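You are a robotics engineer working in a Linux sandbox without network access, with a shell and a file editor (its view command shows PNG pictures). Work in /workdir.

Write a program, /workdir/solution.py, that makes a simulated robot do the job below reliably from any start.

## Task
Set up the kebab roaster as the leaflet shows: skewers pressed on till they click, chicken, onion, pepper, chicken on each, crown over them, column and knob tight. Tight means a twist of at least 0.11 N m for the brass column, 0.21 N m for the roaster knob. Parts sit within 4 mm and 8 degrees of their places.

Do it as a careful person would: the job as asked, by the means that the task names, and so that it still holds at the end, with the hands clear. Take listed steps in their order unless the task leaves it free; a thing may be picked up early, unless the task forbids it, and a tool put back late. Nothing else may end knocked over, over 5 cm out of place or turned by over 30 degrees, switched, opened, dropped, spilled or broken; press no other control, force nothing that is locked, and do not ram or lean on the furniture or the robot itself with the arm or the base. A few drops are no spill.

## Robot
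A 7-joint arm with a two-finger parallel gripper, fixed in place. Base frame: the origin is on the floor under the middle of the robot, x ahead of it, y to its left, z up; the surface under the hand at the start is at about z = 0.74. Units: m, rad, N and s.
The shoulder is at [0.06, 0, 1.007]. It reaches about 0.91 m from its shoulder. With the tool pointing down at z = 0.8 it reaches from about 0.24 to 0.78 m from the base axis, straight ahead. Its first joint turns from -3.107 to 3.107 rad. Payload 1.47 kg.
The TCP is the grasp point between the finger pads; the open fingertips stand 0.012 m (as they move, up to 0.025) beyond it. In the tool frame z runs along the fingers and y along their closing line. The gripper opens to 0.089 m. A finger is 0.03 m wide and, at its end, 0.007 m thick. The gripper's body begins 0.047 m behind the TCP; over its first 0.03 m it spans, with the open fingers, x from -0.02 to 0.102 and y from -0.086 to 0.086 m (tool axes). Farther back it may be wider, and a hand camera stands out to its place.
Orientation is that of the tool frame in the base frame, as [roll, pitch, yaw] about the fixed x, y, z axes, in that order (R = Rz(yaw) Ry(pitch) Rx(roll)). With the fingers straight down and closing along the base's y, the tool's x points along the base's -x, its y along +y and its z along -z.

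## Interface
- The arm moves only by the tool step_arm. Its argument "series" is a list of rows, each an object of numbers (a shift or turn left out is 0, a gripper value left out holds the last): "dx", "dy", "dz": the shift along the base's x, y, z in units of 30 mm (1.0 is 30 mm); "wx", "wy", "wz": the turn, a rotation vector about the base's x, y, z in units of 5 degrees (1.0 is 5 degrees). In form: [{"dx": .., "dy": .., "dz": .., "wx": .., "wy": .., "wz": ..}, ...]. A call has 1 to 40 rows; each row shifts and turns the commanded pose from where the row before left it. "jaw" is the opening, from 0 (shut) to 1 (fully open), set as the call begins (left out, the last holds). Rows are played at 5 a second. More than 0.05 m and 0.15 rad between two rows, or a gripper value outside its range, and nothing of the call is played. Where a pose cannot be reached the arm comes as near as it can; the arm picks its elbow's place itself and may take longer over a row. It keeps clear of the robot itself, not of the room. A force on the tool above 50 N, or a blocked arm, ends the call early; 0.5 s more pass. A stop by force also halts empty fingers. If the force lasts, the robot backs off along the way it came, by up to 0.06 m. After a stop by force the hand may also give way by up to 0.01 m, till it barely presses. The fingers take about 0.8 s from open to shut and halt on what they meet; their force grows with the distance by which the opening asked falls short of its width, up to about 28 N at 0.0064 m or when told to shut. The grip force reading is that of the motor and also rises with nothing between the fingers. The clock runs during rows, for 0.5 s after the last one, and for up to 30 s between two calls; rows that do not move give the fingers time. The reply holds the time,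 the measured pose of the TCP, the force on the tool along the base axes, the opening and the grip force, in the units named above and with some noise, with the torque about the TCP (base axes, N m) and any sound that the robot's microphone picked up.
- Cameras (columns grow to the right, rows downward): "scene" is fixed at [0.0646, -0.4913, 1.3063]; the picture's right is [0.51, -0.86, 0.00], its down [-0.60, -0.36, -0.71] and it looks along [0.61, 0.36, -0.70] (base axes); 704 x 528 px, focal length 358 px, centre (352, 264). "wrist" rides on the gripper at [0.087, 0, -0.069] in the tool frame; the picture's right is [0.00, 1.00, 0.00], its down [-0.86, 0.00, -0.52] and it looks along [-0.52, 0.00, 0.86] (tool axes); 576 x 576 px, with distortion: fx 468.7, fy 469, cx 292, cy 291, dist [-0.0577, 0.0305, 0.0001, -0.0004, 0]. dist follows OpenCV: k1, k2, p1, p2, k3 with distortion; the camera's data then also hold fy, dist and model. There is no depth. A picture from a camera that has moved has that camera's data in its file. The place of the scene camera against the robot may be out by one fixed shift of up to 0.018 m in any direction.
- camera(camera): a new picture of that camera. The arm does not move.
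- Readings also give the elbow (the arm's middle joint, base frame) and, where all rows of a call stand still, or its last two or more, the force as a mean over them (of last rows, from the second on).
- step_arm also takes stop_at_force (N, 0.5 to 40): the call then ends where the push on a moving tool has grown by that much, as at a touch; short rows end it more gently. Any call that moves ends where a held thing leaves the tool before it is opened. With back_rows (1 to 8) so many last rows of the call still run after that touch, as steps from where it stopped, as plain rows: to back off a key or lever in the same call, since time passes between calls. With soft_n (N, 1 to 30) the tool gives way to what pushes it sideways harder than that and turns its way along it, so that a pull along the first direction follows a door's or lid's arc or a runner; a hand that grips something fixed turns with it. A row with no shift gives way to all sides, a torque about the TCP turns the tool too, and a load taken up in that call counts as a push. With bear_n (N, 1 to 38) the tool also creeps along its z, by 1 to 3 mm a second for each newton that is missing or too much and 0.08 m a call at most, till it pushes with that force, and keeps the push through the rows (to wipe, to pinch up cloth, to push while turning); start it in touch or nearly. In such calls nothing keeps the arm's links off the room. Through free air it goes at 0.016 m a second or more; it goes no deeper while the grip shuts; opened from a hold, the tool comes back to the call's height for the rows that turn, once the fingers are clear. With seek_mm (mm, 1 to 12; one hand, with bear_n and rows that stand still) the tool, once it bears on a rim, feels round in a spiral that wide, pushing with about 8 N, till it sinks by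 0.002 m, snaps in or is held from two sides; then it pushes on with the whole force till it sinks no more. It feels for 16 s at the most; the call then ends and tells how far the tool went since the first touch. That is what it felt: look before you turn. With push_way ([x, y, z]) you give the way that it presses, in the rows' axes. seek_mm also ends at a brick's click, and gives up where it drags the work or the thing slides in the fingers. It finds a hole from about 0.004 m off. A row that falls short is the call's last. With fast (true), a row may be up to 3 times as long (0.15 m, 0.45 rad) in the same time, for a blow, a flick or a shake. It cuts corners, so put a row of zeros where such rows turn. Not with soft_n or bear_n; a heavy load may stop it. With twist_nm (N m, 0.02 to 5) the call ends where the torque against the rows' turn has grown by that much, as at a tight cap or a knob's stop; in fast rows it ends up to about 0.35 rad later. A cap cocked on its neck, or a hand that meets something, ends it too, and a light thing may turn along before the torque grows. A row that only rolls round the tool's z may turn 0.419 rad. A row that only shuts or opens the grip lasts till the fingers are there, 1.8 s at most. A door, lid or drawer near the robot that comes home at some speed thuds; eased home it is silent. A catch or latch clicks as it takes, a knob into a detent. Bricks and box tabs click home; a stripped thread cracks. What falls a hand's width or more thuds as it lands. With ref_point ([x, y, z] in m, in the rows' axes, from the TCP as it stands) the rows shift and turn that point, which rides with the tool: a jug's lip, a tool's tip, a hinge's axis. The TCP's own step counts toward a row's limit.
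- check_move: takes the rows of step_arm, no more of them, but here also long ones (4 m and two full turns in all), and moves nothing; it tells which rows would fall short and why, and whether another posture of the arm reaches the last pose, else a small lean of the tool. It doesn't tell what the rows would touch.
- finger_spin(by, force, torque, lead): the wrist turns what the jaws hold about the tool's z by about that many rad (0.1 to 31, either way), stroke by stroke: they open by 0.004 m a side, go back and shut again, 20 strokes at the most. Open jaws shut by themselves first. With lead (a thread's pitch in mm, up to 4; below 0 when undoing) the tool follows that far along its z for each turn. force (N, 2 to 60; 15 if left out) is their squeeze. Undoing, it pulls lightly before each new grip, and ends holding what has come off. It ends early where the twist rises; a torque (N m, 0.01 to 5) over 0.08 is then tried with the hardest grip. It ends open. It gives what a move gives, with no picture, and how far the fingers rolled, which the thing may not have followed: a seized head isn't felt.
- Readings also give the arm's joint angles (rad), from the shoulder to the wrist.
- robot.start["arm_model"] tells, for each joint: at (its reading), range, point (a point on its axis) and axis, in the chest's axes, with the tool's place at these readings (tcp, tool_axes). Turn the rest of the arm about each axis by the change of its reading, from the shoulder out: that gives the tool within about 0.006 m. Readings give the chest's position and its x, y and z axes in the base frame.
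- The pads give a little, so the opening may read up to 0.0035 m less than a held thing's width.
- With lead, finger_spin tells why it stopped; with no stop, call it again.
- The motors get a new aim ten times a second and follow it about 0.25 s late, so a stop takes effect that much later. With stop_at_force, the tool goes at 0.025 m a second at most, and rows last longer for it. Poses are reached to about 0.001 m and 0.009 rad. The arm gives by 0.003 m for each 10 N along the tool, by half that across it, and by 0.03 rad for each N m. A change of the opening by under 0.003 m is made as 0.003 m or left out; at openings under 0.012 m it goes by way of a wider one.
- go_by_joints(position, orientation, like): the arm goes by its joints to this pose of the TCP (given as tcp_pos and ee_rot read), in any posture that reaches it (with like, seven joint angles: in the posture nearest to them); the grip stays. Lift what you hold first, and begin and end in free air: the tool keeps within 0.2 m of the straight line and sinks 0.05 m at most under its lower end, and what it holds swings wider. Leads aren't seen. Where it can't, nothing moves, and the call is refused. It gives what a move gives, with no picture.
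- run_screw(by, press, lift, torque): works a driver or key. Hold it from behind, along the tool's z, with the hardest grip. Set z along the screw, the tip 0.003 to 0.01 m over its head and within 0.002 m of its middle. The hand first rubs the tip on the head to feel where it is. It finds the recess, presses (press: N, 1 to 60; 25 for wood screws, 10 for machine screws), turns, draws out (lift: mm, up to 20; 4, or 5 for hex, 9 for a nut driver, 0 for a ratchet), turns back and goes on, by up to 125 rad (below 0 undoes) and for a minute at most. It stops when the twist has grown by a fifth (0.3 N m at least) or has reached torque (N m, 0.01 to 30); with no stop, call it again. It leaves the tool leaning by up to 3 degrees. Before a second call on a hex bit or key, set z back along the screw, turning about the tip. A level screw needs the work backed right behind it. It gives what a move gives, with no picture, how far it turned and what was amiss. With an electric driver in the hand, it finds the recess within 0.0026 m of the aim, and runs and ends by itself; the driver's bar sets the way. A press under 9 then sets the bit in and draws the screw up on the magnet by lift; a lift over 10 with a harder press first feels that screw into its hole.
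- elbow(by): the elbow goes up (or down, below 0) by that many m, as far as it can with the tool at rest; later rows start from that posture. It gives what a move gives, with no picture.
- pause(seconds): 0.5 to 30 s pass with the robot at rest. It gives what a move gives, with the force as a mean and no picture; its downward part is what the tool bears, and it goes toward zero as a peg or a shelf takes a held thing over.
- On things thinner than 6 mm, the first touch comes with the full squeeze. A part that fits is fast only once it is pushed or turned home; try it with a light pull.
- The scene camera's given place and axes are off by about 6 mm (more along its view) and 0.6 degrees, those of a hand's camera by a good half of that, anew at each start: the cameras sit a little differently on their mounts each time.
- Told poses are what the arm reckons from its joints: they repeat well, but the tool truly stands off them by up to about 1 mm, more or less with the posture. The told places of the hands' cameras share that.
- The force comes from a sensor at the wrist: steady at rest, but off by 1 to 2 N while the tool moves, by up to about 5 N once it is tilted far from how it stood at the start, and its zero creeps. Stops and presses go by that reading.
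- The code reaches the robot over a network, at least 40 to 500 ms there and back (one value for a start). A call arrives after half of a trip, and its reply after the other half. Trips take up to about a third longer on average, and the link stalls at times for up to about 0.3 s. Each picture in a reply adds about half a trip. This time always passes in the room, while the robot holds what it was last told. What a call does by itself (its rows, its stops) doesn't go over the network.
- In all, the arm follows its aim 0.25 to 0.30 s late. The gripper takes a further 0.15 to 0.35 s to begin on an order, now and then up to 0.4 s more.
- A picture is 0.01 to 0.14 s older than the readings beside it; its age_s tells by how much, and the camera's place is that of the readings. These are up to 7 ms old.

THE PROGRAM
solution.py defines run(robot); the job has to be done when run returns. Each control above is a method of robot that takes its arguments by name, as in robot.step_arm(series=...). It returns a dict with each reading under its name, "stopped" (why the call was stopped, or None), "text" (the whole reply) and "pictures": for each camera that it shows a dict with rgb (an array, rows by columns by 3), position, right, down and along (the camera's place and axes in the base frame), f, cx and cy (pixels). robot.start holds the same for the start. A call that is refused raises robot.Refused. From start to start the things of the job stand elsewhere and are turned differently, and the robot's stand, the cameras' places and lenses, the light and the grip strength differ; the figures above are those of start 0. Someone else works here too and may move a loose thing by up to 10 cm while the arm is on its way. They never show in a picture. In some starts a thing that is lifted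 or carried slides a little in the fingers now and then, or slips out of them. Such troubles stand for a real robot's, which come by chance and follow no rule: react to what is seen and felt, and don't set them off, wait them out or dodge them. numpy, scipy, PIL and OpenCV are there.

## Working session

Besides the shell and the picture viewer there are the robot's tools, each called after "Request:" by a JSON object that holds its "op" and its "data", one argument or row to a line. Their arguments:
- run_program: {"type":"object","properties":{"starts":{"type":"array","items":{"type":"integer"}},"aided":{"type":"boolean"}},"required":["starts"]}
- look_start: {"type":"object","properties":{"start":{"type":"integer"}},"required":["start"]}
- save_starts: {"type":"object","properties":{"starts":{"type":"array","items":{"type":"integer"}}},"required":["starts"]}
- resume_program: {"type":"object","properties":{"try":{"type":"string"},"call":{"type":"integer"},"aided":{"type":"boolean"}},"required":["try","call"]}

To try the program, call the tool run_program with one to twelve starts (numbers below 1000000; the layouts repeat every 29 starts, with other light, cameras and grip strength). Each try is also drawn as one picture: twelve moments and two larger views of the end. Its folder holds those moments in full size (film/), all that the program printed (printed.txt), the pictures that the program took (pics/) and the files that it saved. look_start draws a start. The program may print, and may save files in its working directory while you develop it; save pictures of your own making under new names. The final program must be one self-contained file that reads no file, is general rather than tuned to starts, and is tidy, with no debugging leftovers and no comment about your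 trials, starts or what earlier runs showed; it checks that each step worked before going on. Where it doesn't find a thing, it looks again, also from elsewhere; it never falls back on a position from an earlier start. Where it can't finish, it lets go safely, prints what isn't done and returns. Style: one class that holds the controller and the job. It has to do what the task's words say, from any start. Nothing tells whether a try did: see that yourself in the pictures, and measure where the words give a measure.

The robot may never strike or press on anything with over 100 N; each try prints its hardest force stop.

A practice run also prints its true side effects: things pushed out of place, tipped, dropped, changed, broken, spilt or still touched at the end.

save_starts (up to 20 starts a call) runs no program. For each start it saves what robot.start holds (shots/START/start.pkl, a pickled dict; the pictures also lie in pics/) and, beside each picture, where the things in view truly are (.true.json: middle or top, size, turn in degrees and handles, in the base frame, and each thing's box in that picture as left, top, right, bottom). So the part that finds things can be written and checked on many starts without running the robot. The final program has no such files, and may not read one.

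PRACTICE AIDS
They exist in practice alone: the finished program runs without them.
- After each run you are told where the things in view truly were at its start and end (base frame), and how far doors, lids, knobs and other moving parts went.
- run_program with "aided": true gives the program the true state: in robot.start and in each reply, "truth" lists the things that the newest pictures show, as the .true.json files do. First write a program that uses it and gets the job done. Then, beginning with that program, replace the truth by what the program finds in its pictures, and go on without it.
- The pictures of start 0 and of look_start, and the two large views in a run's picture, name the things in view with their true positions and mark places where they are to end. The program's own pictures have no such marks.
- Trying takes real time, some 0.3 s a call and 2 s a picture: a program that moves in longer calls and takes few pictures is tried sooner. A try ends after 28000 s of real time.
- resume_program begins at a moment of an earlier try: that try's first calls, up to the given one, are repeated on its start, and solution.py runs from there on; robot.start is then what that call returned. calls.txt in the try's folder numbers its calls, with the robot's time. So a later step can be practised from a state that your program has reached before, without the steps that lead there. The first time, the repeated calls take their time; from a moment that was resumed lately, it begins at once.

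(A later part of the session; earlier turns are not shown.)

```bash
cd /workdir && cat src/a_head.py
```

```text
"""Sets up the kebab roaster: column, skewers, four layers of food, crown and knob.

Every part has a shape model, whose edges are matched to pictures of the hand camera: where it lies,
while it is held, and once it is in its place.
"""
from types import SimpleNamespace as Item

import cv2
import numpy as np
from scipy.spatial import ConvexHull
from scipy.spatial.transform import Rotation

# ---------------------------------------------------------------- geometry

UP = np.array([0.0, 0.0, 1.0])


def turn(vector):
    return Rotation.from_rotvec(vector).as_matrix()


def turn_between(start, end):
    return Rotation.from_matrix(end @ start.T).as_rotvec()


def length(vector):
    return np.linalg.norm(vector, axis=-1)


def unit(vector):
    return vector / (length(vector)[..., None] + 1e-12)


def dot(a, b):
    return (a * b).sum(-1)


def level(angle):
    """The level unit vector of each compass angle."""
    angle = np.asarray(angle, float)
    return np.stack([np.cos(angle), np.sin(angle), np.zeros_like(angle)], -1)


def compass(vector):
    return np.arctan2(vector[..., 1], vector[..., 0])


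def wrap(angle, period=2 * np.pi):
    return (angle + period / 2) % period - period / 2


def at_height(point, z):
    return np.array([point[0], point[1], z])


def tilt(axes):
    return np.arccos(np.clip(axes[..., 2, 2], -1, 1))


def upright(axes):
    """The axes after the shortest turn that makes their z point up."""
    return turn(unit(np.cross(axes[:, 2] + 1e-9, UP)) * tilt(axes)) @ axes


def grid(centre, half, step, yaw=0.0):
    """A level grid of points round a centre; its first index runs along the yaw."""
    a, b = (np.arange(-round(h / step), round(h / step) + 1) * step for h in np.broadcast_to(half, 2))
    return centre + a[:, None, None] * level(yaw) + b[None, :, None] * level(yaw + np.pi / 2)


# ---------------------------------------------------------------- shapes
# A shape's origin is the middle of its underside. It is made of convex parts, whose outlines show in
# a picture, and of lines, which are sharp edges on it.

BOARD_Z = 0.754
TABLE_Z = 0.739
BOARD_HALF = np.array([0.180, 0.415])
PAN_FLOOR, SEAT, PEG_TOP = 0.0045, 0.0056, 0.020
COLLAR, SHOULDER_OF_COLUMN = 0.0168, 0.116
PEGS = 0.065 * level(np.radians([90, 210, 330]))


def ring(radius, z, at=0.0, count=32):
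    return at + UP * z + radius * level(np.linspace(0, 2 * np.pi, count + 1))


def solid(*points):
    hull = ConvexHull(np.concatenate(points))
    return Item(points=hull.points[hull.vertices], planes=np.unique(hull.equations.round(6), axis=0))


def lathe(*profile, at=0.0, count=20):
    return solid(*(ring(radius, z, at, count) for radius, z in profile))


def bar(start, end, half_width, half_height, count=8):
    side = unit(np.cross(UP, end - start))
    section = level((np.arange(count) + 0.5) * 2 * np.pi / count) / np.cos(np.pi / count)
    section = section[:, :1] * side * half_width + section[:, 1:2] * UP * half_height
    return solid(start + section, end + section)


def shape(name, parts, lines, width, sides, colour=None, slack=0.0, screens=()):
    """width is what the jaws close on, sides the order of the symmetry (0 when round), slack how far
    the true outline strays from the model's; screens are further parts whose outlines are not used."""
    bodies = parts + list(screens)
    points = np.concatenate([body.points for body in bodies] + lines)
    return Item(name=name, parts=parts, bodies=bodies, lines=lines, width=width, sides=sides, colour=colour,
                slack=slack, points=points, height=points[:, 2].max(), radius=length(points[:, :2]).max(), cloud=None)


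def food_shape(name, size, squareness, rounding, sides):
    outline, half = ring(1.0, 0.0, count=24), np.array(size) / 2
    outline /= (np.abs(outline) ** squareness).sum(1, keepdims=True) ** (1 / squareness)
    layers = [outline * (half - rounding * (1 - np.cos(angle))) + UP * (half + side * (half - rounding * (1 - np.sin(angle))))
              for side in (-1, 1) for angle in np.radians([0, 45, 90])]
    holes = [ring(0.004, 0.0), ring(0.004, size[2])]
    return shape(name, [solid(*layers)], holes * 3, size[1], sides, name, 0.001)


def pan_shape():
    wire = np.array([[0.113, 0.030, 0.0195], [0.137, 0.030, 0.0195], [0.144, 0.023, 0.0195]])
    wire = np.concatenate([wire, wire[::-1] * [1, -1, 1]])
    handles = [bar(a * [side, 1, 1], b * [side, 1, 1], 0.0023, 0.0023)
               for side in (-1, 1) for a, b in zip(wire, wire[1:])]
    pegs = [lathe((0.003, PAN_FLOOR), (0.003, 0.016), (0.0015, 0.019), at=at, count=12) for at in PEGS]
    stud = lathe((0.003, PAN_FLOOR), (0.003, 0.019), count=12)
    lines = [ring(0.1155, 0.022, count=120), ring(0.1042, PAN_FLOOR, count=120)]
    return shape('pan', handles + 3 * pegs + [stud], lines, 0.0, 1)


def crown_shape():
    parts = [lathe((0.013, 0), (0.013, 0.010))]
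    lines = [ring(0.0034, 0.010)]
    for end in PEGS:
        way = compass(end)
        parts += [lathe((0.0105, 0), (0.0105, 0.010), at=end), bar(UP * 0.005, end + UP * 0.005, 0.006, 0.005, 4)]
        lines += [ring(0.0047, 0.010, end), UP * 0.010 + np.concatenate([
            0.013 * level(way + np.linspace(-np.pi / 3, -0.48, 4)), end + 0.0105 * level(way + np.linspace(-2.53, 2.53, 24)),
            0.013 * level(way + np.linspace(0.48, np.pi / 3, 4))])]
    return shape('crown', [], lines, 0.012, 3, screens=parts)


PAN = pan_shape()
BOWL = shape('bowl', [], PAN.lines, 0.0, 0)
CROWN = crown_shape()
BOARD = shape('board', [], [np.array([[1, 1, 0], [-1, 1, 0], [-1, -1, 0], [1, -1, 0], [1, 1, 0]]) * [*BOARD_HALF, 0]], 0.0, 2)
COLUMN = shape('column', [lathe((0.010, 0), (0.010, 0.116), count=6), lathe((0.003, 0.116), (0.003, 0.139))],
               [ring(0.010, 0.116, count=6)], 0.018, 6, 'brass')
SKEWER = shape('skewer', [lathe((0.012, 0), (0.012, 0.016)), lathe((0.0035, 0.016), (0.0035, 0.128), (0.0015, 0.135))],
               [ring(0.012, 0.016)], 0.007, 0)
KNOB = shape('knob', [lathe((0.0155, 0.0085), (0.0155, 0.025), (0.0144, 0.026)), lathe((0.011, 0), (0.011, 0.0085))],
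             [ring(0.0144, 0.026), ring(0.011, 0)], 0.031, 0, 'black')
CHICKEN = food_shape('chicken', (0.041, 0.0385, 0.022), 3.5, 0.0045, 2)
ONION = food_shape('onion', (0.0435, 0.0435, 0.013), 2, 0.001, 0)
PEPPER = food_shape('pepper', (0.0373, 0.0373, 0.011), 6, 0.004, 4)
FOOD = (CHICKEN, ONION, PEPPER)
POSTS = (COLUMN, SKEWER)


def thing(kind, place, axes=np.eye(3), score=0.0):
    return Item(shape=kind, place=np.array(place, float), axes=axes, score=score)


def placed(item, points):
    return item.place + points @ item.axes.T


def middle(item):
    return placed(item, UP * item.shape.height / 2)


def moved(item, shift=0.0, spin=(0, 0, 0)):
    """A copy that is shifted, and turned about its middle."""
    axes = turn(spin) @ item.axes
    return thing(item.shape, middle(item) + shift - axes[:, 2] * item.shape.height / 2, axes, item.score)


def cloud(item):
    """Points a few millimetres apart that fill a thing."""
    kind = item.shape
    if kind.cloud is None:
        points = [np.linspace(a, b, 2 + int(length(b - a) / 0.005)) for line in kind.lines for a, b in zip(line, line[1:])]
        for body in kind.bodies:
            for z in np.arange(body.points[:, 2].max(), body.points[:, 2].min(), -0.006):
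                cut = np.minimum(body.points, [1, 1, z])
                points += [cut, (cut + at_height(cut.mean(0), z)) / 2]
        points = np.concatenate(points)
        kind.cloud = points[np.unique(np.round(points / 0.004), axis=0, return_index=True)[1]]
    return placed(item, kind.cloud)


def roaster_shape(mounted):
    """The pan with things on it. Those that may be turned any way only serve as screens."""
    parts, lines, screens = list(PAN.parts), list(PAN.lines), []
    for item in mounted:
        kind = item.shape
        if kind in FOOD:
            screens.append(lathe((kind.radius + 0.002, 0), (kind.radius + 0.002, kind.height + 0.002), at=item.place))
            continue
        bodies = [solid(placed(item, body.points)) for body in kind.bodies]
        if kind is COLUMN:
            screens.append(lathe((0.011, 0), (0.011, SHOULDER_OF_COLUMN), at=item.place))
            parts += 3 * bodies[1:]
        else:
            (parts if kind.parts else screens).extend(bodies)
            lines += [placed(item, line) for line in kind.lines]
    return shape('pan', parts, lines, 0.0, 1, screens=screens)


def hidden(points, eye, part):
    """Which points a convex part hides from an eye."""
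    normals, offsets = part.planes[:, :3], part.planes[:, 3] + 0.0002
    outside, rate = points @ normals.T + offsets, (eye - points) @ normals.T + 1e-12
    crossing = -outside / rate
    return np.where(rate < 0, crossing, 0).max(1, initial=0) < np.where(rate > 0, crossing, 1).min(1, initial=1)


# ---------------------------------------------------------------- pictures

# Logs of red and of blue over green, less those of the board.
COLOURS = {'board': [(0.0, 0.0), (0.1, -0.08)], 'grey': [(0.21, -0.12)], 'onion': [(0.25, -0.28)],
           'wood': [(0.40, -0.43), (0.48, -0.52), (0.60, -0.68)], 'chicken': [(0.47, -0.34), (0.60, -0.46), (0.75, -0.62)],
           'pepper': [(-0.30, -1.0), (-0.12, -0.55)], 'brass': [(0.33, -1.1), (0.28, -0.75)]}


def make_view(picture):
    left, _, right = np.linalg.svd(np.array([picture['right'], picture['down'], picture['along']]).T)
    view = Item(rgb=np.asarray(picture['rgb'], np.float32), told_axes=left @ right,
                told_place=np.array(picture['position'], float),
                focal=np.array([picture['f'], picture.get('fy', picture['f'])], float),
                centre=np.array([picture['cx'], picture['cy']], float),
                dist=np.array(picture.get('dist', np.zeros(5)), float), maps={})
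    view.valid = np.ones(view.rgb.shape[:2], np.float32)
    soft = cv2.GaussianBlur(np.sqrt(view.rgb + 10), (0, 0), 0.8)
    view.slope = np.concatenate([cv2.Sobel(soft, -1, 1, 0), cv2.Sobel(soft, -1, 0, 1)], -1) / 8
    view.grain = 2 * np.median(length(view.slope)) + 0.05
    return remount(view, np.zeros(6))


def remount(view, mount):
    """Corrects the camera's pose by a shift and a turn in its own axes."""
    view.place = view.told_place + view.told_axes @ mount[:3]
    view.axes = view.told_axes @ turn(mount[3:])
    return view


def project(view, points):
    local = (points - view.place) @ view.axes
    depth = np.maximum(local[..., 2], 1e-3)
    x, y = np.clip(local[..., 0] / depth, -3, 3), np.clip(local[..., 1] / depth, -3, 3)
    k1, k2, p1, p2, k3 = view.dist
    r2 = np.minimum(x * x + y * y, 1.5)
    gain = 1 + r2 * (k1 + r2 * (k2 + r2 * k3))
    return np.stack([x * gain + 2 * p1 * x * y + p2 * (r2 + 2 * x * x),
                     y * gain + 2 * p2 * x * y + p1 * (r2 + 2 * y * y)], -1) * view.focal + view.centre


def sample(image, pixels):
    """The image's values at any array of pixel places; zero outside."""
    flat = pixels.reshape(-1, 2).astype(np.float32)
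    count, width = len(flat), 256
    flat = np.concatenate([flat, np.zeros((width - count % width, 2), np.float32)]).reshape(-1, width, 2)
    values = cv2.remap(image, flat, None, cv2.INTER_LINEAR)
    return values.reshape((-1,) + image.shape[2:])[:count].reshape(pixels.shape[:-1] + image.shape[2:])


def masked(view, point_sets):
    """A copy of a view in which what lies behind some convex bodies does not count."""
    cover = np.zeros(view.valid.shape, np.uint8)
    for points in point_sets:
        cv2.fillConvexPoly(cover, cv2.convexHull(project(view, points).astype(np.int32)), 1)
    return Item(**{**vars(view), 'maps': {}, 'valid': view.valid * (1 - cv2.dilate(cover, np.ones((11, 11))))})


def without(view, items):
    return masked(view, [placed(item, body.points) for item in items for body in item.shape.bodies])


def pixel_size(view, point):
    return length(point - view.place) / view.focal[0]


def tint(rgb):
    logs = np.log(rgb + 8)
    return logs[..., ::2] - logs[..., 1:2]


def colour_map(view, name):
    """How far each pixel has the named colour, from 0 to 1."""
    if name not in view.maps:
        rgb = cv2.GaussianBlur(view.rgb, (0, 0), 1.2)
        red, blue = np.moveaxis(tint(rgb) - view.board_tint, -1, 0)
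        apart = {key: np.min([np.hypot(red - r - blue + b, 2.5 * (red - r + blue - b)) for r, b in tints], 0)
                 for key, tints in COLOURS.items()}
        nearest = np.min(list(apart.values()), 0)
        for key in COLOURS:
            view.maps[key] = np.clip(1 - (apart[key] - nearest) / 0.05, 0, 1).astype(np.float32) * view.valid
        light = rgb.max(-1)
        dark = np.clip((0.7 - light / np.percentile(light, 70)) / 0.2, 0, 1)
        view.maps['black'] = dark * view.maps['grey']
    return view.maps[name]


def edge_map(view, blur):
    """The way that edges run at each pixel, as the cosine and sine of twice their angle, and its validity."""
    if blur not in view.maps:
        across, down = view.slope[..., :3], view.slope[..., 3:]
        a, b, c = dot(across, across), dot(down, down), dot(across, down)
        energy = np.maximum(a + b, 1.3 * cv2.GaussianBlur(a + b, (0, 0), 2.5)) + (1.5 * view.grain) ** 2
        field = np.stack([a - b, 2 * c], -1) * (view.valid / energy)[..., None]
        if blur:
            field = cv2.GaussianBlur(field, (0, 0), blur) * np.hypot(1, blur / 1.8)
        view.maps[blur] = np.dstack([field, view.valid]).astype(np.float32)
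    return view.maps[blur]


def edges_of(item, view, spacing):
    """Points on the edges that a view shows of a thing, in its own axes, about so many pixels apart."""
    kind = item.shape
    paths = list(kind.lines)
    for part in kind.parts:
        pixels = project(view, placed(item, part.points)).astype(np.float32)
        order = cv2.convexHull(pixels, returnPoints=False).ravel()
        paths.append(part.points[np.append(order, order[0])])
    starts = np.concatenate([path[:-1] for path in paths])
    steps = np.concatenate([np.diff(path, axis=0) for path in paths])
    eye = (view.place - item.place) @ item.axes
    spans = length(np.cross(steps, unit(eye - starts))) / length(eye - starts) * view.focal[0] + 1e-9
    ends = np.cumsum(spans)
    marks = np.arange(0, ends[-1], spacing)
    index = np.searchsorted(ends, marks)
    points = starts[index] + steps[index] * (1 - (ends[index] - marks) / spans[index])[:, None]
    for body in kind.bodies:
        shown = ~hidden(points, eye, body)
        points, index = points[shown], index[shown]
    pixels = project(view, placed(item, points))
    along = unit(project(view, placed(item, points + 1e-4 * unit(steps[index]))) - pixels)
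    return Item(points=points, pixels=pixels, normals=along[:, ::-1] * [1, -1],
                outline=index >= sum(len(line) - 1 for line in kind.lines))


def match(item, views, shifts=np.zeros((1, 3)), blur=0.0):
    """How well the views show a thing at each of some shifts, from about 0 to 1."""
    total, seen = np.zeros(len(shifts)), np.full(len(shifts), 0.2)
    centre = middle(item)
    for view in views:
        reach = (length(shifts).max() + max(item.shape.radius, item.shape.height)) / pixel_size(view, centre)
        if (np.abs(project(view, centre) - view.centre) > view.centre + 1.5 * reach).any():
            continue
        soft = int(round(blur / pixel_size(view, centre)))
        edges = edges_of(item, view, 3 + soft)
        if not len(edges.points):
            continue
        points = placed(item, edges.points)
        rates = np.stack([project(view, points + 1e-3 * axis) - edges.pixels for axis in np.eye(3)]) / 1e-3
        offsets = np.tensordot(shifts, rates, 1).astype(np.float32)
        field = sample(edge_map(view, soft), edges.pixels + offsets)
        x, y = edges.normals.T
        score = (field[..., 0] @ (x * x - y * y) + field[..., 1] @ (2 * x * y)) / len(x)
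        if item.shape.colour and edges.outline.any():
            rim = edges.points[edges.outline]
            inset = min(item.shape.radius, item.shape.height / 2)
            core = UP * np.clip(rim[:, 2:], inset, item.shape.height - inset)
            inner, outer = (sample(colour_map(view, item.shape.colour), offsets[:, edges.outline]
                                   + project(view, placed(item, core + (rim - core) * k))) for k in (0.7, 1.3))
            score = (score + inner.mean(1) - outer.mean(1)) / 2
        total += score
        seen += field[..., 2].mean(1)
    return total / seen


def nearest_edges(item, view, reach):
    """The edges of a thing, each with its distance in pixels to the picture's edge and a weight."""
    edges = edges_of(item, view, 3)
    slack = edges.outline * item.shape.slack / pixel_size(view, middle(item))
    reach = np.hypot(reach, 1.5 * slack)[:, None]
    steps = np.arange(-np.ceil(reach.max(initial=1)) - 1, np.ceil(reach.max(initial=1)) + 2)
    pixels = edges.pixels[:, None] + steps[:, None] * edges.normals[:, None]
    slope = sample(view.slope, pixels)
    x, y = edges.normals.T[:, :, None, None]
    across = length(slope[..., :3] * x + slope[..., 3:] * y)
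    along = length(slope[..., :3] * y - slope[..., 3:] * x)
    before, here, after = across[:, :-2], across[:, 1:-1], across[:, 2:]
    clear = np.maximum(here - 1.5 * along[:, 1:-1], 0) * (here >= before) * (here > after)
    peak = (np.sqrt(clear) * np.exp(-(steps[1:-1] / reach) ** 2)).argmax(1)
    before, here, after, clear = (a[np.arange(len(peak)), peak] for a in (before, here, after, clear))
    edges.distance = steps[peak + 1] + (after - before) / (2 * (2 * here - before - after) + 1e-9) * (clear > 0)
    edges.valid = sample(view.valid, pixels).min(1, initial=1) > 0.99
    edges.weight = edges.valid * clear ** 2 / (clear ** 2 + (2 * view.grain) ** 2)
    edges.scatter = np.hypot(0.5, slack)
    return edges


def refine(item, views, shift, spin, reaches=(5, 3, 2, 2), mount=None):
    """Fits a thing's pose to the pictures' edges.

    shift and spin say how far it may be out along and about each base axis. A mount that is given is
    fitted too, and the views are corrected by it.
    """
    freedom = np.concatenate([np.broadcast_to(shift, 3), np.broadcast_to(spin, 3), np.zeros(6)])
    change = np.zeros(12)
    if mount is not None:
        freedom[6:], change[6:] = [0.004] * 3 + [0.007] * 3, mount
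    free = np.flatnonzero(freedom)

    def pixels_at(values, view, points):
        if mount is not None:
            remount(view, values[6:])
        return project(view, placed(moved(item, values[:3], values[3:6]), points))

    for reach in reaches:
        rates, found = [], []
        for view in views:
            edges = nearest_edges(moved(item, change[:3], change[3:6]), view, reach)
            rates.append(np.stack([dot(pixels_at(change + 1e-5 * np.eye(12)[i], view, edges.points) - edges.pixels,
                                       edges.normals) / 1e-5 for i in free], 1))
            found.append([edges.distance, edges.weight, np.hypot(edges.scatter, (reach - 2) / 3)])
        rates, (distance, weight, scatter) = np.concatenate(rates), np.concatenate(found, 1)
        step, stiffness = np.zeros(len(free)), 4 / freedom[free] ** 2
        for widening in (4, 2, 1, 1, 1):
            trust = weight / (scatter ** 2 + ((distance - rates @ step) / widening) ** 2)
            step = np.linalg.solve((rates.T * trust) @ rates + np.diag(stiffness),
                                   (rates.T * trust) @ distance - stiffness * change[free])
        change[free] += step
        if mount is not None:
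            mount[:] = change[6:]
            for view in views:
                remount(view, mount)
    result = moved(item, change[:3], change[3:6])
    result.score = match(result, views, blur=0.6 * item.shape.slack)[0]
    return result


def best_shift(item, views, half, step):
    """The thing at the shift that matches best, up to so far along each axis."""
    shifts = step * np.stack(np.meshgrid(*(np.arange(-round(h / step), round(h / step) + 1) for h in half)), -1).reshape(-1, 3)
    scores = match(item, views, shifts, 0.6 * step)
    return thing(item.shape, item.place + shifts[scores.argmax()], item.axes, scores.max())


def best(items, count=None):
    ranked = sorted(items, key=lambda item: -item.score)
    return ranked[:count] if count else ranked[0]


def yaws(kind, step):
    """Turns about the upright that move the shape's outermost point by about a step each."""
    if not kind.sides:
        return [np.eye(3)]
    period = 2 * np.pi / kind.sides
    return [turn(UP * yaw) for yaw in np.linspace(0, period, int(np.ceil(period * kind.radius / step)), endpoint=False)]


def support(board, place):
    """The point of the board or of the table under a place."""
    on_board = (np.abs((place - board.place) @ board.axes)[:2] < BOARD_HALF).all()
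    return at_height(place, BOARD_Z if on_board else TABLE_Z)


def search(kind, views, board, near, reach, toppled=False):
    """The likeliest things of a kind on and round the board, within reach of a place; the best first."""
    poses = [(0.0, axes) for axes in yaws(kind, 0.02 if kind.colour else 0.008)]
    if toppled and kind in POSTS:
        poses += [(0.9 * kind.radius, turn(level(way) * (np.pi / 2 + (kind.radius - kind.width / 2) / kind.height)))
                  for way in np.radians(np.arange(0, 360, 6))]
    cells = grid(near, reach, 0.08).reshape(-1, 3)
    cells = cells[(np.abs((cells - board.place) @ board.axes)[:, :2] < BOARD_HALF + 0.13).all(1)]
    found = [best(best_shift(thing(kind, support(board, cell) + UP * z, axes), views, (0.04, 0.04, 0), 0.004)
                  for z, axes in poses) for cell in cells]
    distinct = []
    for item in best((refine(item, views, 0.005, 0.1, (4, 2)) for item in best(found, 16)), 16):
        if all(length(middle(item) - middle(other)) > 0.024 for other in distinct):
            distinct.append(item)
    return distinct


def fit_standing(item, views, board):
    """The thing as it would stand upright near where it was seen."""
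    place = support(board, middle(item))
    guesses = [best_shift(thing(item.shape, place, axes), views, (0.012, 0.012, 0), 0.002) for axes in yaws(item.shape, 0.004)]
    return best(refine(guess, views, [0.004, 0.004, 0], [0, 0, 0.3]) for guess in best(guesses, 2))


def fit_leaning(item, views):
    """The thing in whatever way it leans or lies near where it was seen."""
    kind = item.shape
    if kind in POSTS:
        turns = [item.axes @ axes for axes in yaws(kind, 0.003)]
    elif kind is CROWN:
        turns = [item.axes] + [turn(level(way) * 0.19) @ upright(item.axes) for way in np.arange(8) * np.pi / 4]
    else:
        turns = [turn(level(way) * lean) @ axes for lean in np.radians(np.arange(0, 181 if kind is KNOB else 91, 18))
                 for way in np.linspace(0, 2 * np.pi, int(18 * np.sin(lean)) + 1, endpoint=False) for axes in yaws(kind, 0.012)]
    guesses = [best_shift(moved(item, spin=turn_between(item.axes, axes)), views, (0.009, 0.009, 0.012), 0.003) for axes in turns]
    return best(refine(guess, views, 0.006, 0.5, (7, 5, 3, 2, 2)) for guess in best(guesses, 16))


def fit_slid(held, view):
    """A held thing, in the tool frame, wherever it has slid or swung to between the pads."""
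    pads, guesses = UP * 0.012, []
    step = min(0.12, 0.004 / length(placed(held, held.shape.points) - pads).max())
    for swing in step * np.arange(-round(0.7 / step), round(0.7 / step) + 1):
        axes = turn([0, swing, 0])
        guesses += [best_shift(thing(held.shape, pads + axes @ (held.place - pads), axes @ held.axes @ yaw),
                               [view], (0.014, 0.002, 0.014), 0.002)
                    for yaw in (yaws(held.shape, 0.012) if held.shape in FOOD else [np.eye(3)])]
    return best(refine(guess, [view], 0.003, 0.1, (9, 6, 3, 2)) for guess in best(guesses, 6))


def fit_pan(kind, views, place, half):
    """The pan with whatever is on it, turned any way, within so far of a place."""
    cells = grid(place, half - 0.021, 0.05).reshape(-1, 3)
    bowl = best(best_shift(thing(BOWL, cell), views, (0.026, 0.026, 0), 0.004) for cell in cells)
    bowl = refine(bowl, views, [0.01, 0.01, 0], 0, (7, 4, 2))
    guesses = [best_shift(thing(kind, bowl.place, axes), views[-3:], (0, 0, 0), 0.003) for axes in yaws(kind, 0.006)]
    return best(refine(guess, views, [0.002, 0.002, 0], [0, 0, 0.05]) for guess in best(guesses, 8))


def fit_mount(views, place):
    """How the camera sits off its told pose, from pictures of the empty pan; and the pan."""
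    mount, bowl = np.zeros(6), thing(BOWL, place)
    for step in (0.005, 0.0025, 0.0012):
        bowl = best_shift(bowl, views, (6 * step, 6 * step, 0), step)
        shifts = step * np.mgrid[-4:5, -4:5, -4:5].reshape(3, -1).T
        mount[:3] += shifts[sum(match(bowl, [view], -shifts @ view.axes.T, 0.6 * step) for view in views).argmax()]
        for view in views:
            remount(view, mount)
    pan = fit_pan(PAN, views, bowl.place, 0.025)
    return mount, refine(pan, views, [0.002, 0.002, 0], [0, 0, 0.05], (5, 4, 3, 3, 2, 2, 2, 2), mount)


def blueness(rgb):
    return (rgb[..., 2] - rgb[..., 0]) / (rgb[..., 2] + rgb[..., 0] + 20)


def blue_votes(views):
    return [np.clip((blueness(cv2.GaussianBlur(v.rgb, (0, 0), 1)) - 0.06) / 0.03, -1, 1) * v.valid for v in views]


def find_board(views):
    """The blue rectangle with a border that is not blue, to about a centimetre."""
    step, found, votes = 0.006, [], blue_votes(views)
    inner = tuple(int(2 * h / step) | 1 for h in BOARD_HALF[::-1])
    outer = tuple(n + 12 for n in inner)
    for yaw in np.radians(np.arange(-90, 90, 1.5)):
        points = grid(UP * BOARD_Z, 1.15, step, yaw)
        plan = np.clip(sum(sample(vote, project(v, points)) for v, vote in zip(views, votes)), -1, 1)
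        inside, whole = (cv2.boxFilter(plan, -1, size, normalize=False) for size in (inner, outer))
        score = inside / np.prod(inner) - (whole - inside) / (np.prod(outer) - np.prod(inner))
        score[length(points[..., :2]) > 0.85] = -2
        cell = np.unravel_index(score.argmax(), score.shape)
        away = yaw if points[cell] @ level(yaw) > 0 else yaw + np.pi
        found.append(thing(BOARD, points[cell], turn(UP * away), score[cell]))
    return best(found)


def find_disc(views, board):
    """The middle of the pan, as the disc that is not blue, to about a centimetre."""
    step, rim = 0.004, 0.1155
    points = grid(board.place + UP * PAN.height, BOARD_HALF + 0.14, step, compass(board.axes[:, 0]))
    plan = np.clip(-sum(sample(vote, project(v, points)) for v, vote in zip(views, blue_votes(views))), -1, 1)
    radius = length(grid(np.zeros(3), rim + 0.025, step))
    disc, border = radius < rim, (radius >= rim) & (radius < rim + 0.025)
    score = cv2.filter2D(plan, -1, disc / disc.sum() - border / border.sum(), borderType=cv2.BORDER_CONSTANT)
    return at_height(points[np.unravel_index(score.argmax(), score.shape)], BOARD_Z)
```

```bash
cd /workdir && cat src/b_arm.py; cat dev/build.sh; ls dev; cat dev/hook.py dev/nospin.py dev/v.py dev/log.py
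```

```text
# ---------------------------------------------------------------- arm and hand
# A hand pose is a place, a heading (the way that the hand camera looks)
# and a pitch (how far the fingers tip toward that heading); the closing line stays level.

SHOULDER = np.array([0.06, 0.0, 1.007])
UPPER_ARM, UPPER_BEND = np.hypot(0.0525, 0.293), np.arctan2(0.0525, 0.293)
FOREARM, FOREARM_BEND = np.hypot(0.0775, 0.3425), np.arctan2(-0.0775, 0.3425)
WRIST_BACK, WRIST_ASIDE = 0.247, 0.076
MAX_STRETCH = 0.641
FULL_GAP = 0.0887
PALM = 0.047
CAMERA_PLACE = np.array([0.087, 0.0, -0.069])
CAMERA_LEAN = 0.543
CLEAR_Z = BOARD_Z + 0.165
PITCHES = np.arange(-20, 15) * 0.05


def hand(heading, pitch):
    heading, pitch = np.broadcast_arrays(np.asarray(heading, float), np.asarray(pitch, float))
    y = level(heading + np.pi / 2)
    z = level(heading) * np.sin(pitch)[..., None] - UP * np.cos(pitch)[..., None]
    return np.stack([np.cross(y, z), y, z], -1)


def posture(place, axes):
    """The joint angles with the elbow up, and the distance from the shoulder to the wrist."""
    x, z = axes[..., 0], axes[..., 2]
    flange = place - WRIST_BACK * z - SHOULDER
    forearm = unit(flange)
    for _ in range(12):
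        aside = unit(forearm - dot(forearm, z)[..., None] * z)
        wrist = flange - WRIST_ASIDE * aside
        stretch = np.linalg.norm(wrist, axis=-1)
        swing = np.arctan2(wrist[..., 1], wrist[..., 0])
        slope = np.arccos(wrist[..., 2] / stretch)
        upper, fore = (np.arccos(np.clip((a * a + stretch ** 2 - b * b) / (2 * a * stretch), -1, 1))
                       for a, b in ((UPPER_ARM, FOREARM), (FOREARM, UPPER_ARM)))
        lift, bend = slope - upper - UPPER_BEND, slope + fore - FOREARM_BEND
        forearm = level(swing) * np.sin(bend)[..., None] + UP * np.cos(bend)[..., None]
    hinge, plane = np.cross(aside, z), level(swing + np.pi / 2)
    twist = np.arctan2(dot(np.cross(plane, hinge), forearm), dot(plane, hinge))
    flex = np.arctan2(dot(forearm, aside), dot(forearm, z))
    roll = np.arctan2(dot(np.cross(aside, x), z), dot(aside, x))
    return np.stack([swing, lift, 0 * lift, bend - lift, twist, flex, roll], -1), stretch


def strain(place, axes):
    """How awkward a pose is for the arm: 0 when easy, infinite when out of reach."""
    joints, stretch = posture(place, axes)
    elbow, twist, flex, roll = joints[..., 3], np.abs(joints[..., 4]), joints[..., 5], np.abs(joints[..., 6])
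    able = (stretch < MAX_STRETCH) & (elbow < 3.12) & (twist < 1.5) & (flex > 0.2) & (roll < 2.9)
    cost = 3 * np.maximum(roll - 2.3, 0) + 5 * np.maximum(0.45 - flex, 0) + np.maximum(twist - 0.8, 0)
    return np.where(able, cost, np.inf)


def within_reach(place, axes):
    """The places, drawn in toward the shoulder as far as the arm needs."""
    for _ in range(4):
        excess = np.maximum(posture(place, axes)[1] - MAX_STRETCH, 0)
        place = place - excess[..., None] * unit((place - SHOULDER) * [1, 1, 0])
    return place


def bearing(place):
    return np.arctan2(place[..., 1] - SHOULDER[1], place[..., 0] - SHOULDER[0])


def fingertip(gap):
    """How far the fingertips stand beyond the TCP at an opening."""
    return np.sqrt(0.055 ** 2 - (0.0355 - (FULL_GAP - gap) / 2) ** 2) - 0.030


def hand_boxes(gap):
    """The hand's half on the side of +y as boxes (low and high corner) in the tool frame."""
    y, tip = gap / 2, fingertip(gap)
    return np.array([[[-0.015, y, tip - 0.016], [0.015, y + 0.007, tip]],
                     [[-0.015, y, tip - 0.060], [0.015, y + 0.013, tip - 0.016]],
                     [[-0.015, y, tip - 0.075], [0.015, y + 0.024, tip - 0.040]],
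                     [[-0.010, y, -0.090], [0.010, y + 0.042, tip - 0.060]],
                     [[-0.032, 0, -0.150], [0.032, 0.048, -PALM]],
                     [[-0.057, 0, -0.125], [-0.030, 0.018, -0.078]],
                     [[0.066, 0, -0.110], [0.104, 0.022, -0.062]],
                     [[-0.050, 0, -0.300], [0.050, 0.050, -0.150]]])


def corners(boxes):
    pick = np.array([[i, j, k] for i in (0, 1) for j in (0, 1) for k in (0, 1)])
    half = boxes[:, pick, np.arange(3)]
    return np.concatenate([half, half * [1, -1, 1]])


def clearance(place, axes, gap, points):
    """The least distance between the hand, on its way straight down to a pose, and some points."""
    points = points[length((points - place)[:, :2]) < 0.25]
    local = (np.concatenate([points, points - UP * 0.015]) - place) @ axes
    local[:, 1] = np.abs(local[:, 1])
    return min(length(np.maximum(np.maximum(low - local, local - high), 0)).min(initial=1) for low, high in hand_boxes(gap))


def grips(item):
    """The ways to take a thing, as points between the pads with a heading and a cost each."""
    kind, axis = item.shape, item.axes[:, 2]
    if kind is CROWN:
        return [(placed(item, 0.49 * end + UP * 0.005), compass(item.axes @ end) + back, back)
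                for end in PEGS for back in (0, np.pi)]
    heights = {'column': 0.096, 'skewer': 0.078, 'knob': 0.019} if axis[2] > 0.7 else {}
    point = placed(item, UP * heights.get(kind.name, kind.height / 2))
    if abs(axis[2]) < 0.98:
        return [(point, compass(axis) + back + off, 4 * abs(off)) for back in (0, np.pi) for off in np.arange(-3, 4) * 0.12]
    count = max(kind.sides, 4) if kind.sides else 36
    return [(point, compass(item.axes[:, 0]) + 2 * np.pi * i / count, 0.0) for i in range(count)]
cd /workdir; cat src/a_head.py src/b_arm.py src/c_job.py > tmp/full.py; grep -v '#DBG' tmp/full.py > src/main.py
if [ "$1" = final ]; then cp src/main.py solution.py; else cat tmp/full.py dev/hook.py $1 > solution.py; fi
python3 -c "import ast;ast.parse(open('solution.py').read())"
base.py
build.sh
cam.py
col.py
e1.py
e2.py
e3.py
e4.py
hook.py
kin.py
log.py
mont.py
nospin.py
sh.sh
t.py
t2.py
tm.py
v.py


import pickle as _pk, time as _t, sys as _s, traceback as _tb
np.set_printoptions(precision=4, suppress=True, linewidth=200)
class _R:
    def __init__(s, r): s.r = r; s.start = r.start; s.Refused = r.Refused; s.n = 0
    def __getattr__(s, name):
        def f(**kw):
            s.n += 1
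            who = '<'.join(x.name for x in _tb.extract_stack()[-2:-6:-1] if x.name not in ('follow', '_look', '<listcomp>', '<module>', 'w'))
            a = {k: (len(v) if k == 'series' else np.round(v, 3).tolist() if not isinstance(v, str) else v) for k, v in kw.items()}
            try: r = getattr(s.r, name)(**kw)
            except s.Refused as e: print(f'#{s.n}', name, a, 'REFUSED', e); raise
            t = '|'.join(l for l in r['text'].split('\n') if not l.startswith(('chest', 'elbow', 'joints allow', 'ee_rot')))
            for x, y in (('clock: ', 't'), ('tcp_pos: ', ''), ('ft_force: ', 'F'), ('mean force: ', 'mF'), ('wrist_torque: ', 'T'), ('finger_gap: ', 'gap'), ('gripper_force: ', 'gf'), ('joint angles: ', 'q'), (', ', ',')): t = t.replace(x, y)
            print(f'#{s.n}', who, name if name != 'step_arm' else '', ' '.join(f'{k}={v}' for k, v in a.items()), t)
            return r
        return f
def _fz(x):
    if isinstance(x, list): return [_fz(y) for y in x]
    if isinstance(x, Item): return ('T', x.shape.name, x.place, x.axes, x.score) if hasattr(x, 'shape') else None
    return x
def _d(t): return f'{t.shape.name} {t.place.round(4)} yaw {np.degrees(compass(upright(t.axes)[:,0])):.0f} tilt {np.degrees(tilt(t.axes)):.1f} s {t.score:.2f}'
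def _h(t): return f'{(1000*t.place).round(1)} {np.degrees(np.arcsin(t.axes[:2,2])).round(1)} {t.score:.2f}'
_c0 = KebabRoaster.carry_out
def w(self, kind, seat, mount):
    print('STEP', kind.name, seat, 'real', round(_t.time() - _T0)); return _c0(self, kind, seat, mount)
KebabRoaster.carry_out = w; _T0 = _t.time()
_l0 = KebabRoaster.look
def _look(self, *a, **k):
    v = _l0(self, *a, **k); v.n = self.robot.n
    d = {k: getattr(v, k) for k in ('told_axes', 'told_place', 'focal', 'centre', 'dist', 'n', 'board_tint')}
    d['tcp'], d['tool'] = self.measured(); d['gap'] = self.reading['finger_gap']; d['valid'] = np.packbits(v.valid > 0)
    d['mount'] = self.mount
    d['state'] = {k: _fz(x) for k, x in vars(self).items() if k not in ('robot', 'reading')}
    _pk.dump(d, open(f'v{self.robot.n:03d}.pkl', 'wb'))
    return v
KebabRoaster.look = _look
def run(robot):
    t = _t.time(); c = _t.process_time()
    try: KebabRoaster(_R(robot)).run()
    except Exception: _tb.print_exc(file=_s.stdout)
    print('real', round(_t.time() - t), 'cpu', round(_t.process_time() - c))
    print(('.' * 10 + ' ' * 290) * 10)
def _sk(self, seat):
    self.slide_on(UP * (SEAT + COLUMN.height), 0.012); self.grip_upright(seat); self.let_go(); self.height_over(KNOB, seat, 0.3); raise KeyError('knob left unscrewed to save time')
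KebabRoaster.screw_knob = _sk
import sys,glob,json,pickle,time,re,numpy as np,cv2
sys.path.insert(0,'/workdir/src'); import main as M; from main import *
np.set_printoptions(precision=4,suppress=True,linewidth=200)
M0=np.array([-0.0003,0.0036,0.0059,-0.0024,0.0056,0.0016])
def fmask(v):
    v.valid[350:,:120]=0; v.valid[350:,455:]=0
    v.board_tint=np.array([-0.2,0.11]); return v
def old(name,run='004_start0',mount=M0):
    return fmask(remount(make_view(pickle.load(open(f'/workdir/runs/{run}/{name}.pkl','rb'))),mount))
def raw(run):
    out=[]
    for f in sorted(glob.glob(f'/workdir/runs/{run}*/pics/*_wrist.png'))[1:]:
        d=json.load(open(f[:-3]+'json')); d['rgb']=cv2.imread(f)[:,:,::-1]; out.append(d)
    return out
def load(run,only=None):
    P=sorted(glob.glob(f'/workdir/runs/{run}*/pics/*_wrist.png'),key=lambda f:int(f.split('/')[-1].split('_')[0])); K=sorted(glob.glob(f'/workdir/runs/{run}*/v*.pkl'),key=lambda f:int(f.split('/v')[-1][:-4])); out=[]
    P=P[len(P)-len(K):]
    for p,k in zip(P,K):
        if only is not None and int(k.split('/v')[-1][:-4]) not in only: continue
        d=pickle.load(open(k,'rb')); A=d['told_axes']
        v=make_view(dict(rgb=cv2.imread(p)[:,:,::-1],right=A[:,0],down=A[:,1],along=A[:,2],position=d['told_place'],f=d['focal'][0],fy=d['focal'][1],cx=d['centre'][0],cy=d['centre'][1],dist=d['dist']))
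        if 'valid' in d: d['valid']=np.unpackbits(d['valid']).reshape(576,576).astype(np.float32)
        else: fmask(v)
        vars(v).update(d); out.append(remount(v,d['mount']))
    return out
def show(v,items,half=None,size=380,at=None):
    if half is None: c=np.array([287.5,287.5]); h=288
    else: at=middle(items[0]) if at is None else at; c=project(v,at); h=half/pixel_size(v,at)
    t=np.linspace(h,-h,size).astype(np.float32); X,Y=np.meshgrid(np.float32(c[0])+t,np.float32(c[1])+t)
    im=cv2.remap(v.rgb*(0.6+0.4*v.valid[...,None]),X,Y,cv2.INTER_CUBIC).clip(0,255).astype(np.uint8)[:,:,::-1].copy()
    for it,col in zip(items,[(0,0,255),(0,255,0),(255,0,255),(0,255,255)]*9):
        for q in (c+h-edges_of(it,v,max(2,6*2*h/size)).pixels)/(2*h)*(size-1):
            if 0<q.min() and q.max()<size-2: x,y=int(q[0]),int(q[1]); im[y:y+2,x:x+2]=col
    return im
def mont(ims,cols=4,out='/workdir/tmp/a.png'):
    ims=list(ims)
    while len(ims)%cols: ims.append(ims[0]*0)
    cv2.imwrite(out,np.vstack([np.hstack(ims[i:i+cols]) for i in range(0,len(ims),cols)]))
def desc(t): return f'{t.shape.name} {t.place.round(4)} yaw {np.degrees(compass(upright(t.axes)[:,0])):.1f} tilt {np.degrees(tilt(t.axes)):.1f} s {t.score:.2f}'
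def tune(f,x,steps=(0.001,0.0005,0.0002)):
    x=np.array(x,float); b=f(x)
    for s in steps:
        for it in range(6):
            imp=False
            for i in range(len(x)):
                for d in (s,-s):
                    while True:
                        y=x.copy(); y[i]+=d; c=f(y)
                        if c>b+1e-4: x,b,imp=y,c,True
                        else: break
            if not imp: break
    return x,b
def fitq(t,V):
    s=n=0
    for v in V:
        e=nearest_edges(t,v,3); s+=(e.weight/(1+e.distance**2)).sum(); n+=e.valid.sum()
    return s/n
NAMES={'roaster pan':'pan','chicken chunk':'chicken','onion round':'onion','green pepper chunk':'pepper'}
def truth(n):
    T=json.load(open(f'/workdir/shots/{n%29}/pics/000_scene.true.json'))['things']
    for t in T: t['name']=NAMES.get(t['name'],'crown' if 'crown' in t['name'] else 'skewer' if 'skewer' in t['name'] else t['name'])
    return T
def err(it,T):
    L=[t for t in T if t['name']==it.shape.name]
    if not L: return ''
    t=min(L,key=lambda t:length(middle(it)-t['centre'])); return f" | err {(1000*(middle(it)-t['centre'])).round(1)} yaw {t['yaw']} tilt {t['tilt']}"
KINDS={k.name:k for k in (PAN,BOARD,COLUMN,SKEWER,KNOB,CROWN,CHICKEN,ONION,PEPPER)}
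def thaw(x):
    if isinstance(x,list): return [thaw(y) for y in x]
    if isinstance(x,tuple) and x and isinstance(x[0],str) and x[0]=='T': return thing(KINDS[x[1]],*x[2:])
    return x
def state(v):
    s=Item(**{k:thaw(x) for k,x in v.state.items()})
    s.load=s.held and thing(s.held.shape,v.tcp+v.tool@s.held.place,v.tool@s.held.axes)
    return s
import sys,re,glob
# usage: log.py run [first last] ; prints compact log. mode -s: only non-call lines and unusual calls
a=[x for x in sys.argv[1:] if x[0]!='-']; f=glob.glob(f'/workdir/runs/{a[0]}*/printed.txt')[0]; lo,hi=(int(a[1]),int(a[2])) if len(a)>1 else (0,1e9); n=0
for l in open(f):
    l=l.rstrip()
    if l.startswith('....'): continue
    m=re.match(r'#(\d+) (\S*)',l)
    if m: n=int(m[1])
    if not lo<=n<=hi: continue
    if m:
        odd=re.search('stopped|heard|REFUSED|out of reach',l)
        if '-s' in sys.argv and not odd: continue
        if '-a' not in sys.argv and not odd and re.match('travel|look|settle|tidy',m[2]): continue
        l=l.replace(m[2],'<'.join(m[2].split('<')[:2]),1)
        if '-q' not in sys.argv: l=re.sub(r'\|q\[.*?\]','',l)
        if 'mF' in l: l=re.sub(r'\|F\[.*?\]','',l)
        l=re.sub(r' +series=\d+| t[\d.]+(?=\|)','',l)
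    print(l.replace('0.','.').replace('  ',' '))
```

```bash
cd /workdir && sed -n 180,262p src/c_job.py; ls runs
```

```text
            raise RuntimeError('the pan was not found')
        self.mount, self.pan = mount, pan
        self.board = refine(find_board(views), views, [0.02, 0.02, 0], [0, 0, 0.05], (14, 8, 4, 2))
        self.board_tint[:] = np.median(np.concatenate([tint(v.rgb[blueness(v.rgb) > 0.08]) for v in views]), 0)
        return views

    def on_roaster(self):
        return [thing(item.shape, placed(self.pan, item.place), self.pan.axes @ item.axes) for item in self.mounted]

    def track_pan(self, views):
        """Follows the pan's small shifts in some pictures; False if it had to be looked for anew."""
        pan = refine(self.pan, views, [0.002, 0.002, 0], [0, 0, 0.02], (3, 2, 2))
        if pan.score < 0.85 * self.pan.score:
            pan = best([pan, fit_pan(pan.shape, views, pan.place, 0.025)])
        print('   pan', 1000 * (pan.place - self.pan.place)[:2], turn_between(self.pan.axes, pan.axes)[2:], round(pan.score, 2))  #DBG
        if pan.score > SEEN:
            self.pan = pan
            return True
        views = [self.look_from(self.pan.place, 0.45, bearing(self.pan.place) + side, -0.3) for side in (2.2, 4.1)]
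        pan = fit_pan(pan.shape, views, self.pan.place, 0.17)
        print('   PAN ANEW', _d(pan))  #DBG
        if pan.score < SEEN:
            raise RuntimeError('the pan was not found')
        self.pan = pan
        return False

    def take_stock(self, attempt):
        """Finds the pan and all the parts that are still loose."""
        views = self.overview(attempt) if self.pan else self.survey(attempt)
        self.track_pan(views)
        self.loose = []
        for kind, count in ((PEPPER, 3), (CHICKEN, 6), (ONION, 3), (COLUMN, 1), (CROWN, 1), (KNOB, 1), (SKEWER, 3)):
            count -= sum(item.shape is kind for item in self.mounted)
            if not count:
                continue
            rest = [without(view, self.loose + self.on_roaster()) for view in views]
            found = search(kind, rest, self.board, self.board.place, 0.6, toppled=attempt > 0)
            for item in found:
                item.score -= 0.1 * sum(other.shape is kind and length(middle(other) - middle(item)) < 0.02
                                        for other in self.doubted)
            print('   stock', kind.name, count, np.round([item.score for item in found[:count + 2]], 2))  #DBG
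            self.loose += best(found, count)

    def examine(self, item, attempt):
        """A close look at a loose thing from two sides; gives its pose."""
        kind, centre = item.shape, middle(item)
        sides = (1.9, -1.9)[::1 if self.reading['joint angles'][6] > 0 else -1]
        views = [without(self.look_from(centre, 0.29, bearing(centre) + side + (0, 0.6, -0.6)[attempt % 3], 0.1),
                         self.on_roaster()) for side in sides]
        near = search(kind, views, self.board, item.place, 0.08, toppled=attempt > 0)
        nearest = max(near, key=lambda other: other.score - 3 * length(middle(other) - centre), default=item)
        standing, leaning = fit_standing(nearest, views, self.board), fit_leaning(nearest, views)
        print('   examine moved', round(1000 * length(middle(nearest) - centre)), _d(standing), '|', _d(leaning))  #DBG
        found = standing if standing.score > leaning.score - 0.05 else leaning
        if found.score < SEEN:
            self.doubted.append(item)
            raise RuntimeError('it is not where it was seen')
        outward = unit(found.place - self.board.place) * [1, 1, 0]
        if kind in FOOD and found.axes[:, 2] @ (UP + 0.3 * outward) < 0:
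            found = moved(found, spin=found.axes[:, 0] * np.pi)
        return found

    # ---- handling

    def load(self):
        """The held thing in the base frame."""
        place, axes = self.measured()
        return thing(self.held.shape, place + axes @ self.held.place, axes @ self.held.axes, self.held.score)

    def watch_load(self, view):
        """Measures how the held thing sits between the fingers."""
        place, axes = self.measured()
        view = Item(**{**vars(view), 'place': (view.place - place) @ axes, 'axes': axes.T @ view.axes})
        still = refine(self.held, [view], 0.0005, (0.005, 0.005, 0.03), (8, 5, 3, 2))
        slid = fit_slid(self.held, view)
        print('   held', _h(self.held), '| still', _h(still), '| slid', _h(slid), 'SLID' * bool(slid.score > still.score + 0.06))  #DBG
        self.held = slid if slid.score > still.score + 0.06 else still
        if self.held.score < 0.25:
            raise RuntimeError('it does not sit well between the fingers')

    def obstacles(self):
        """Points on the leaflet behind the board, on the wall to its left and on all the things."""
        across, up = np.meshgrid(np.arange(-0.6, 0.6, 0.015), np.arange(0, 0.4, 0.015))
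003_start0
004_start0
005_start0
006_start0
007_start29
007_start37
008_start48
009_start58
009_start63
009_start66
009_start75
```

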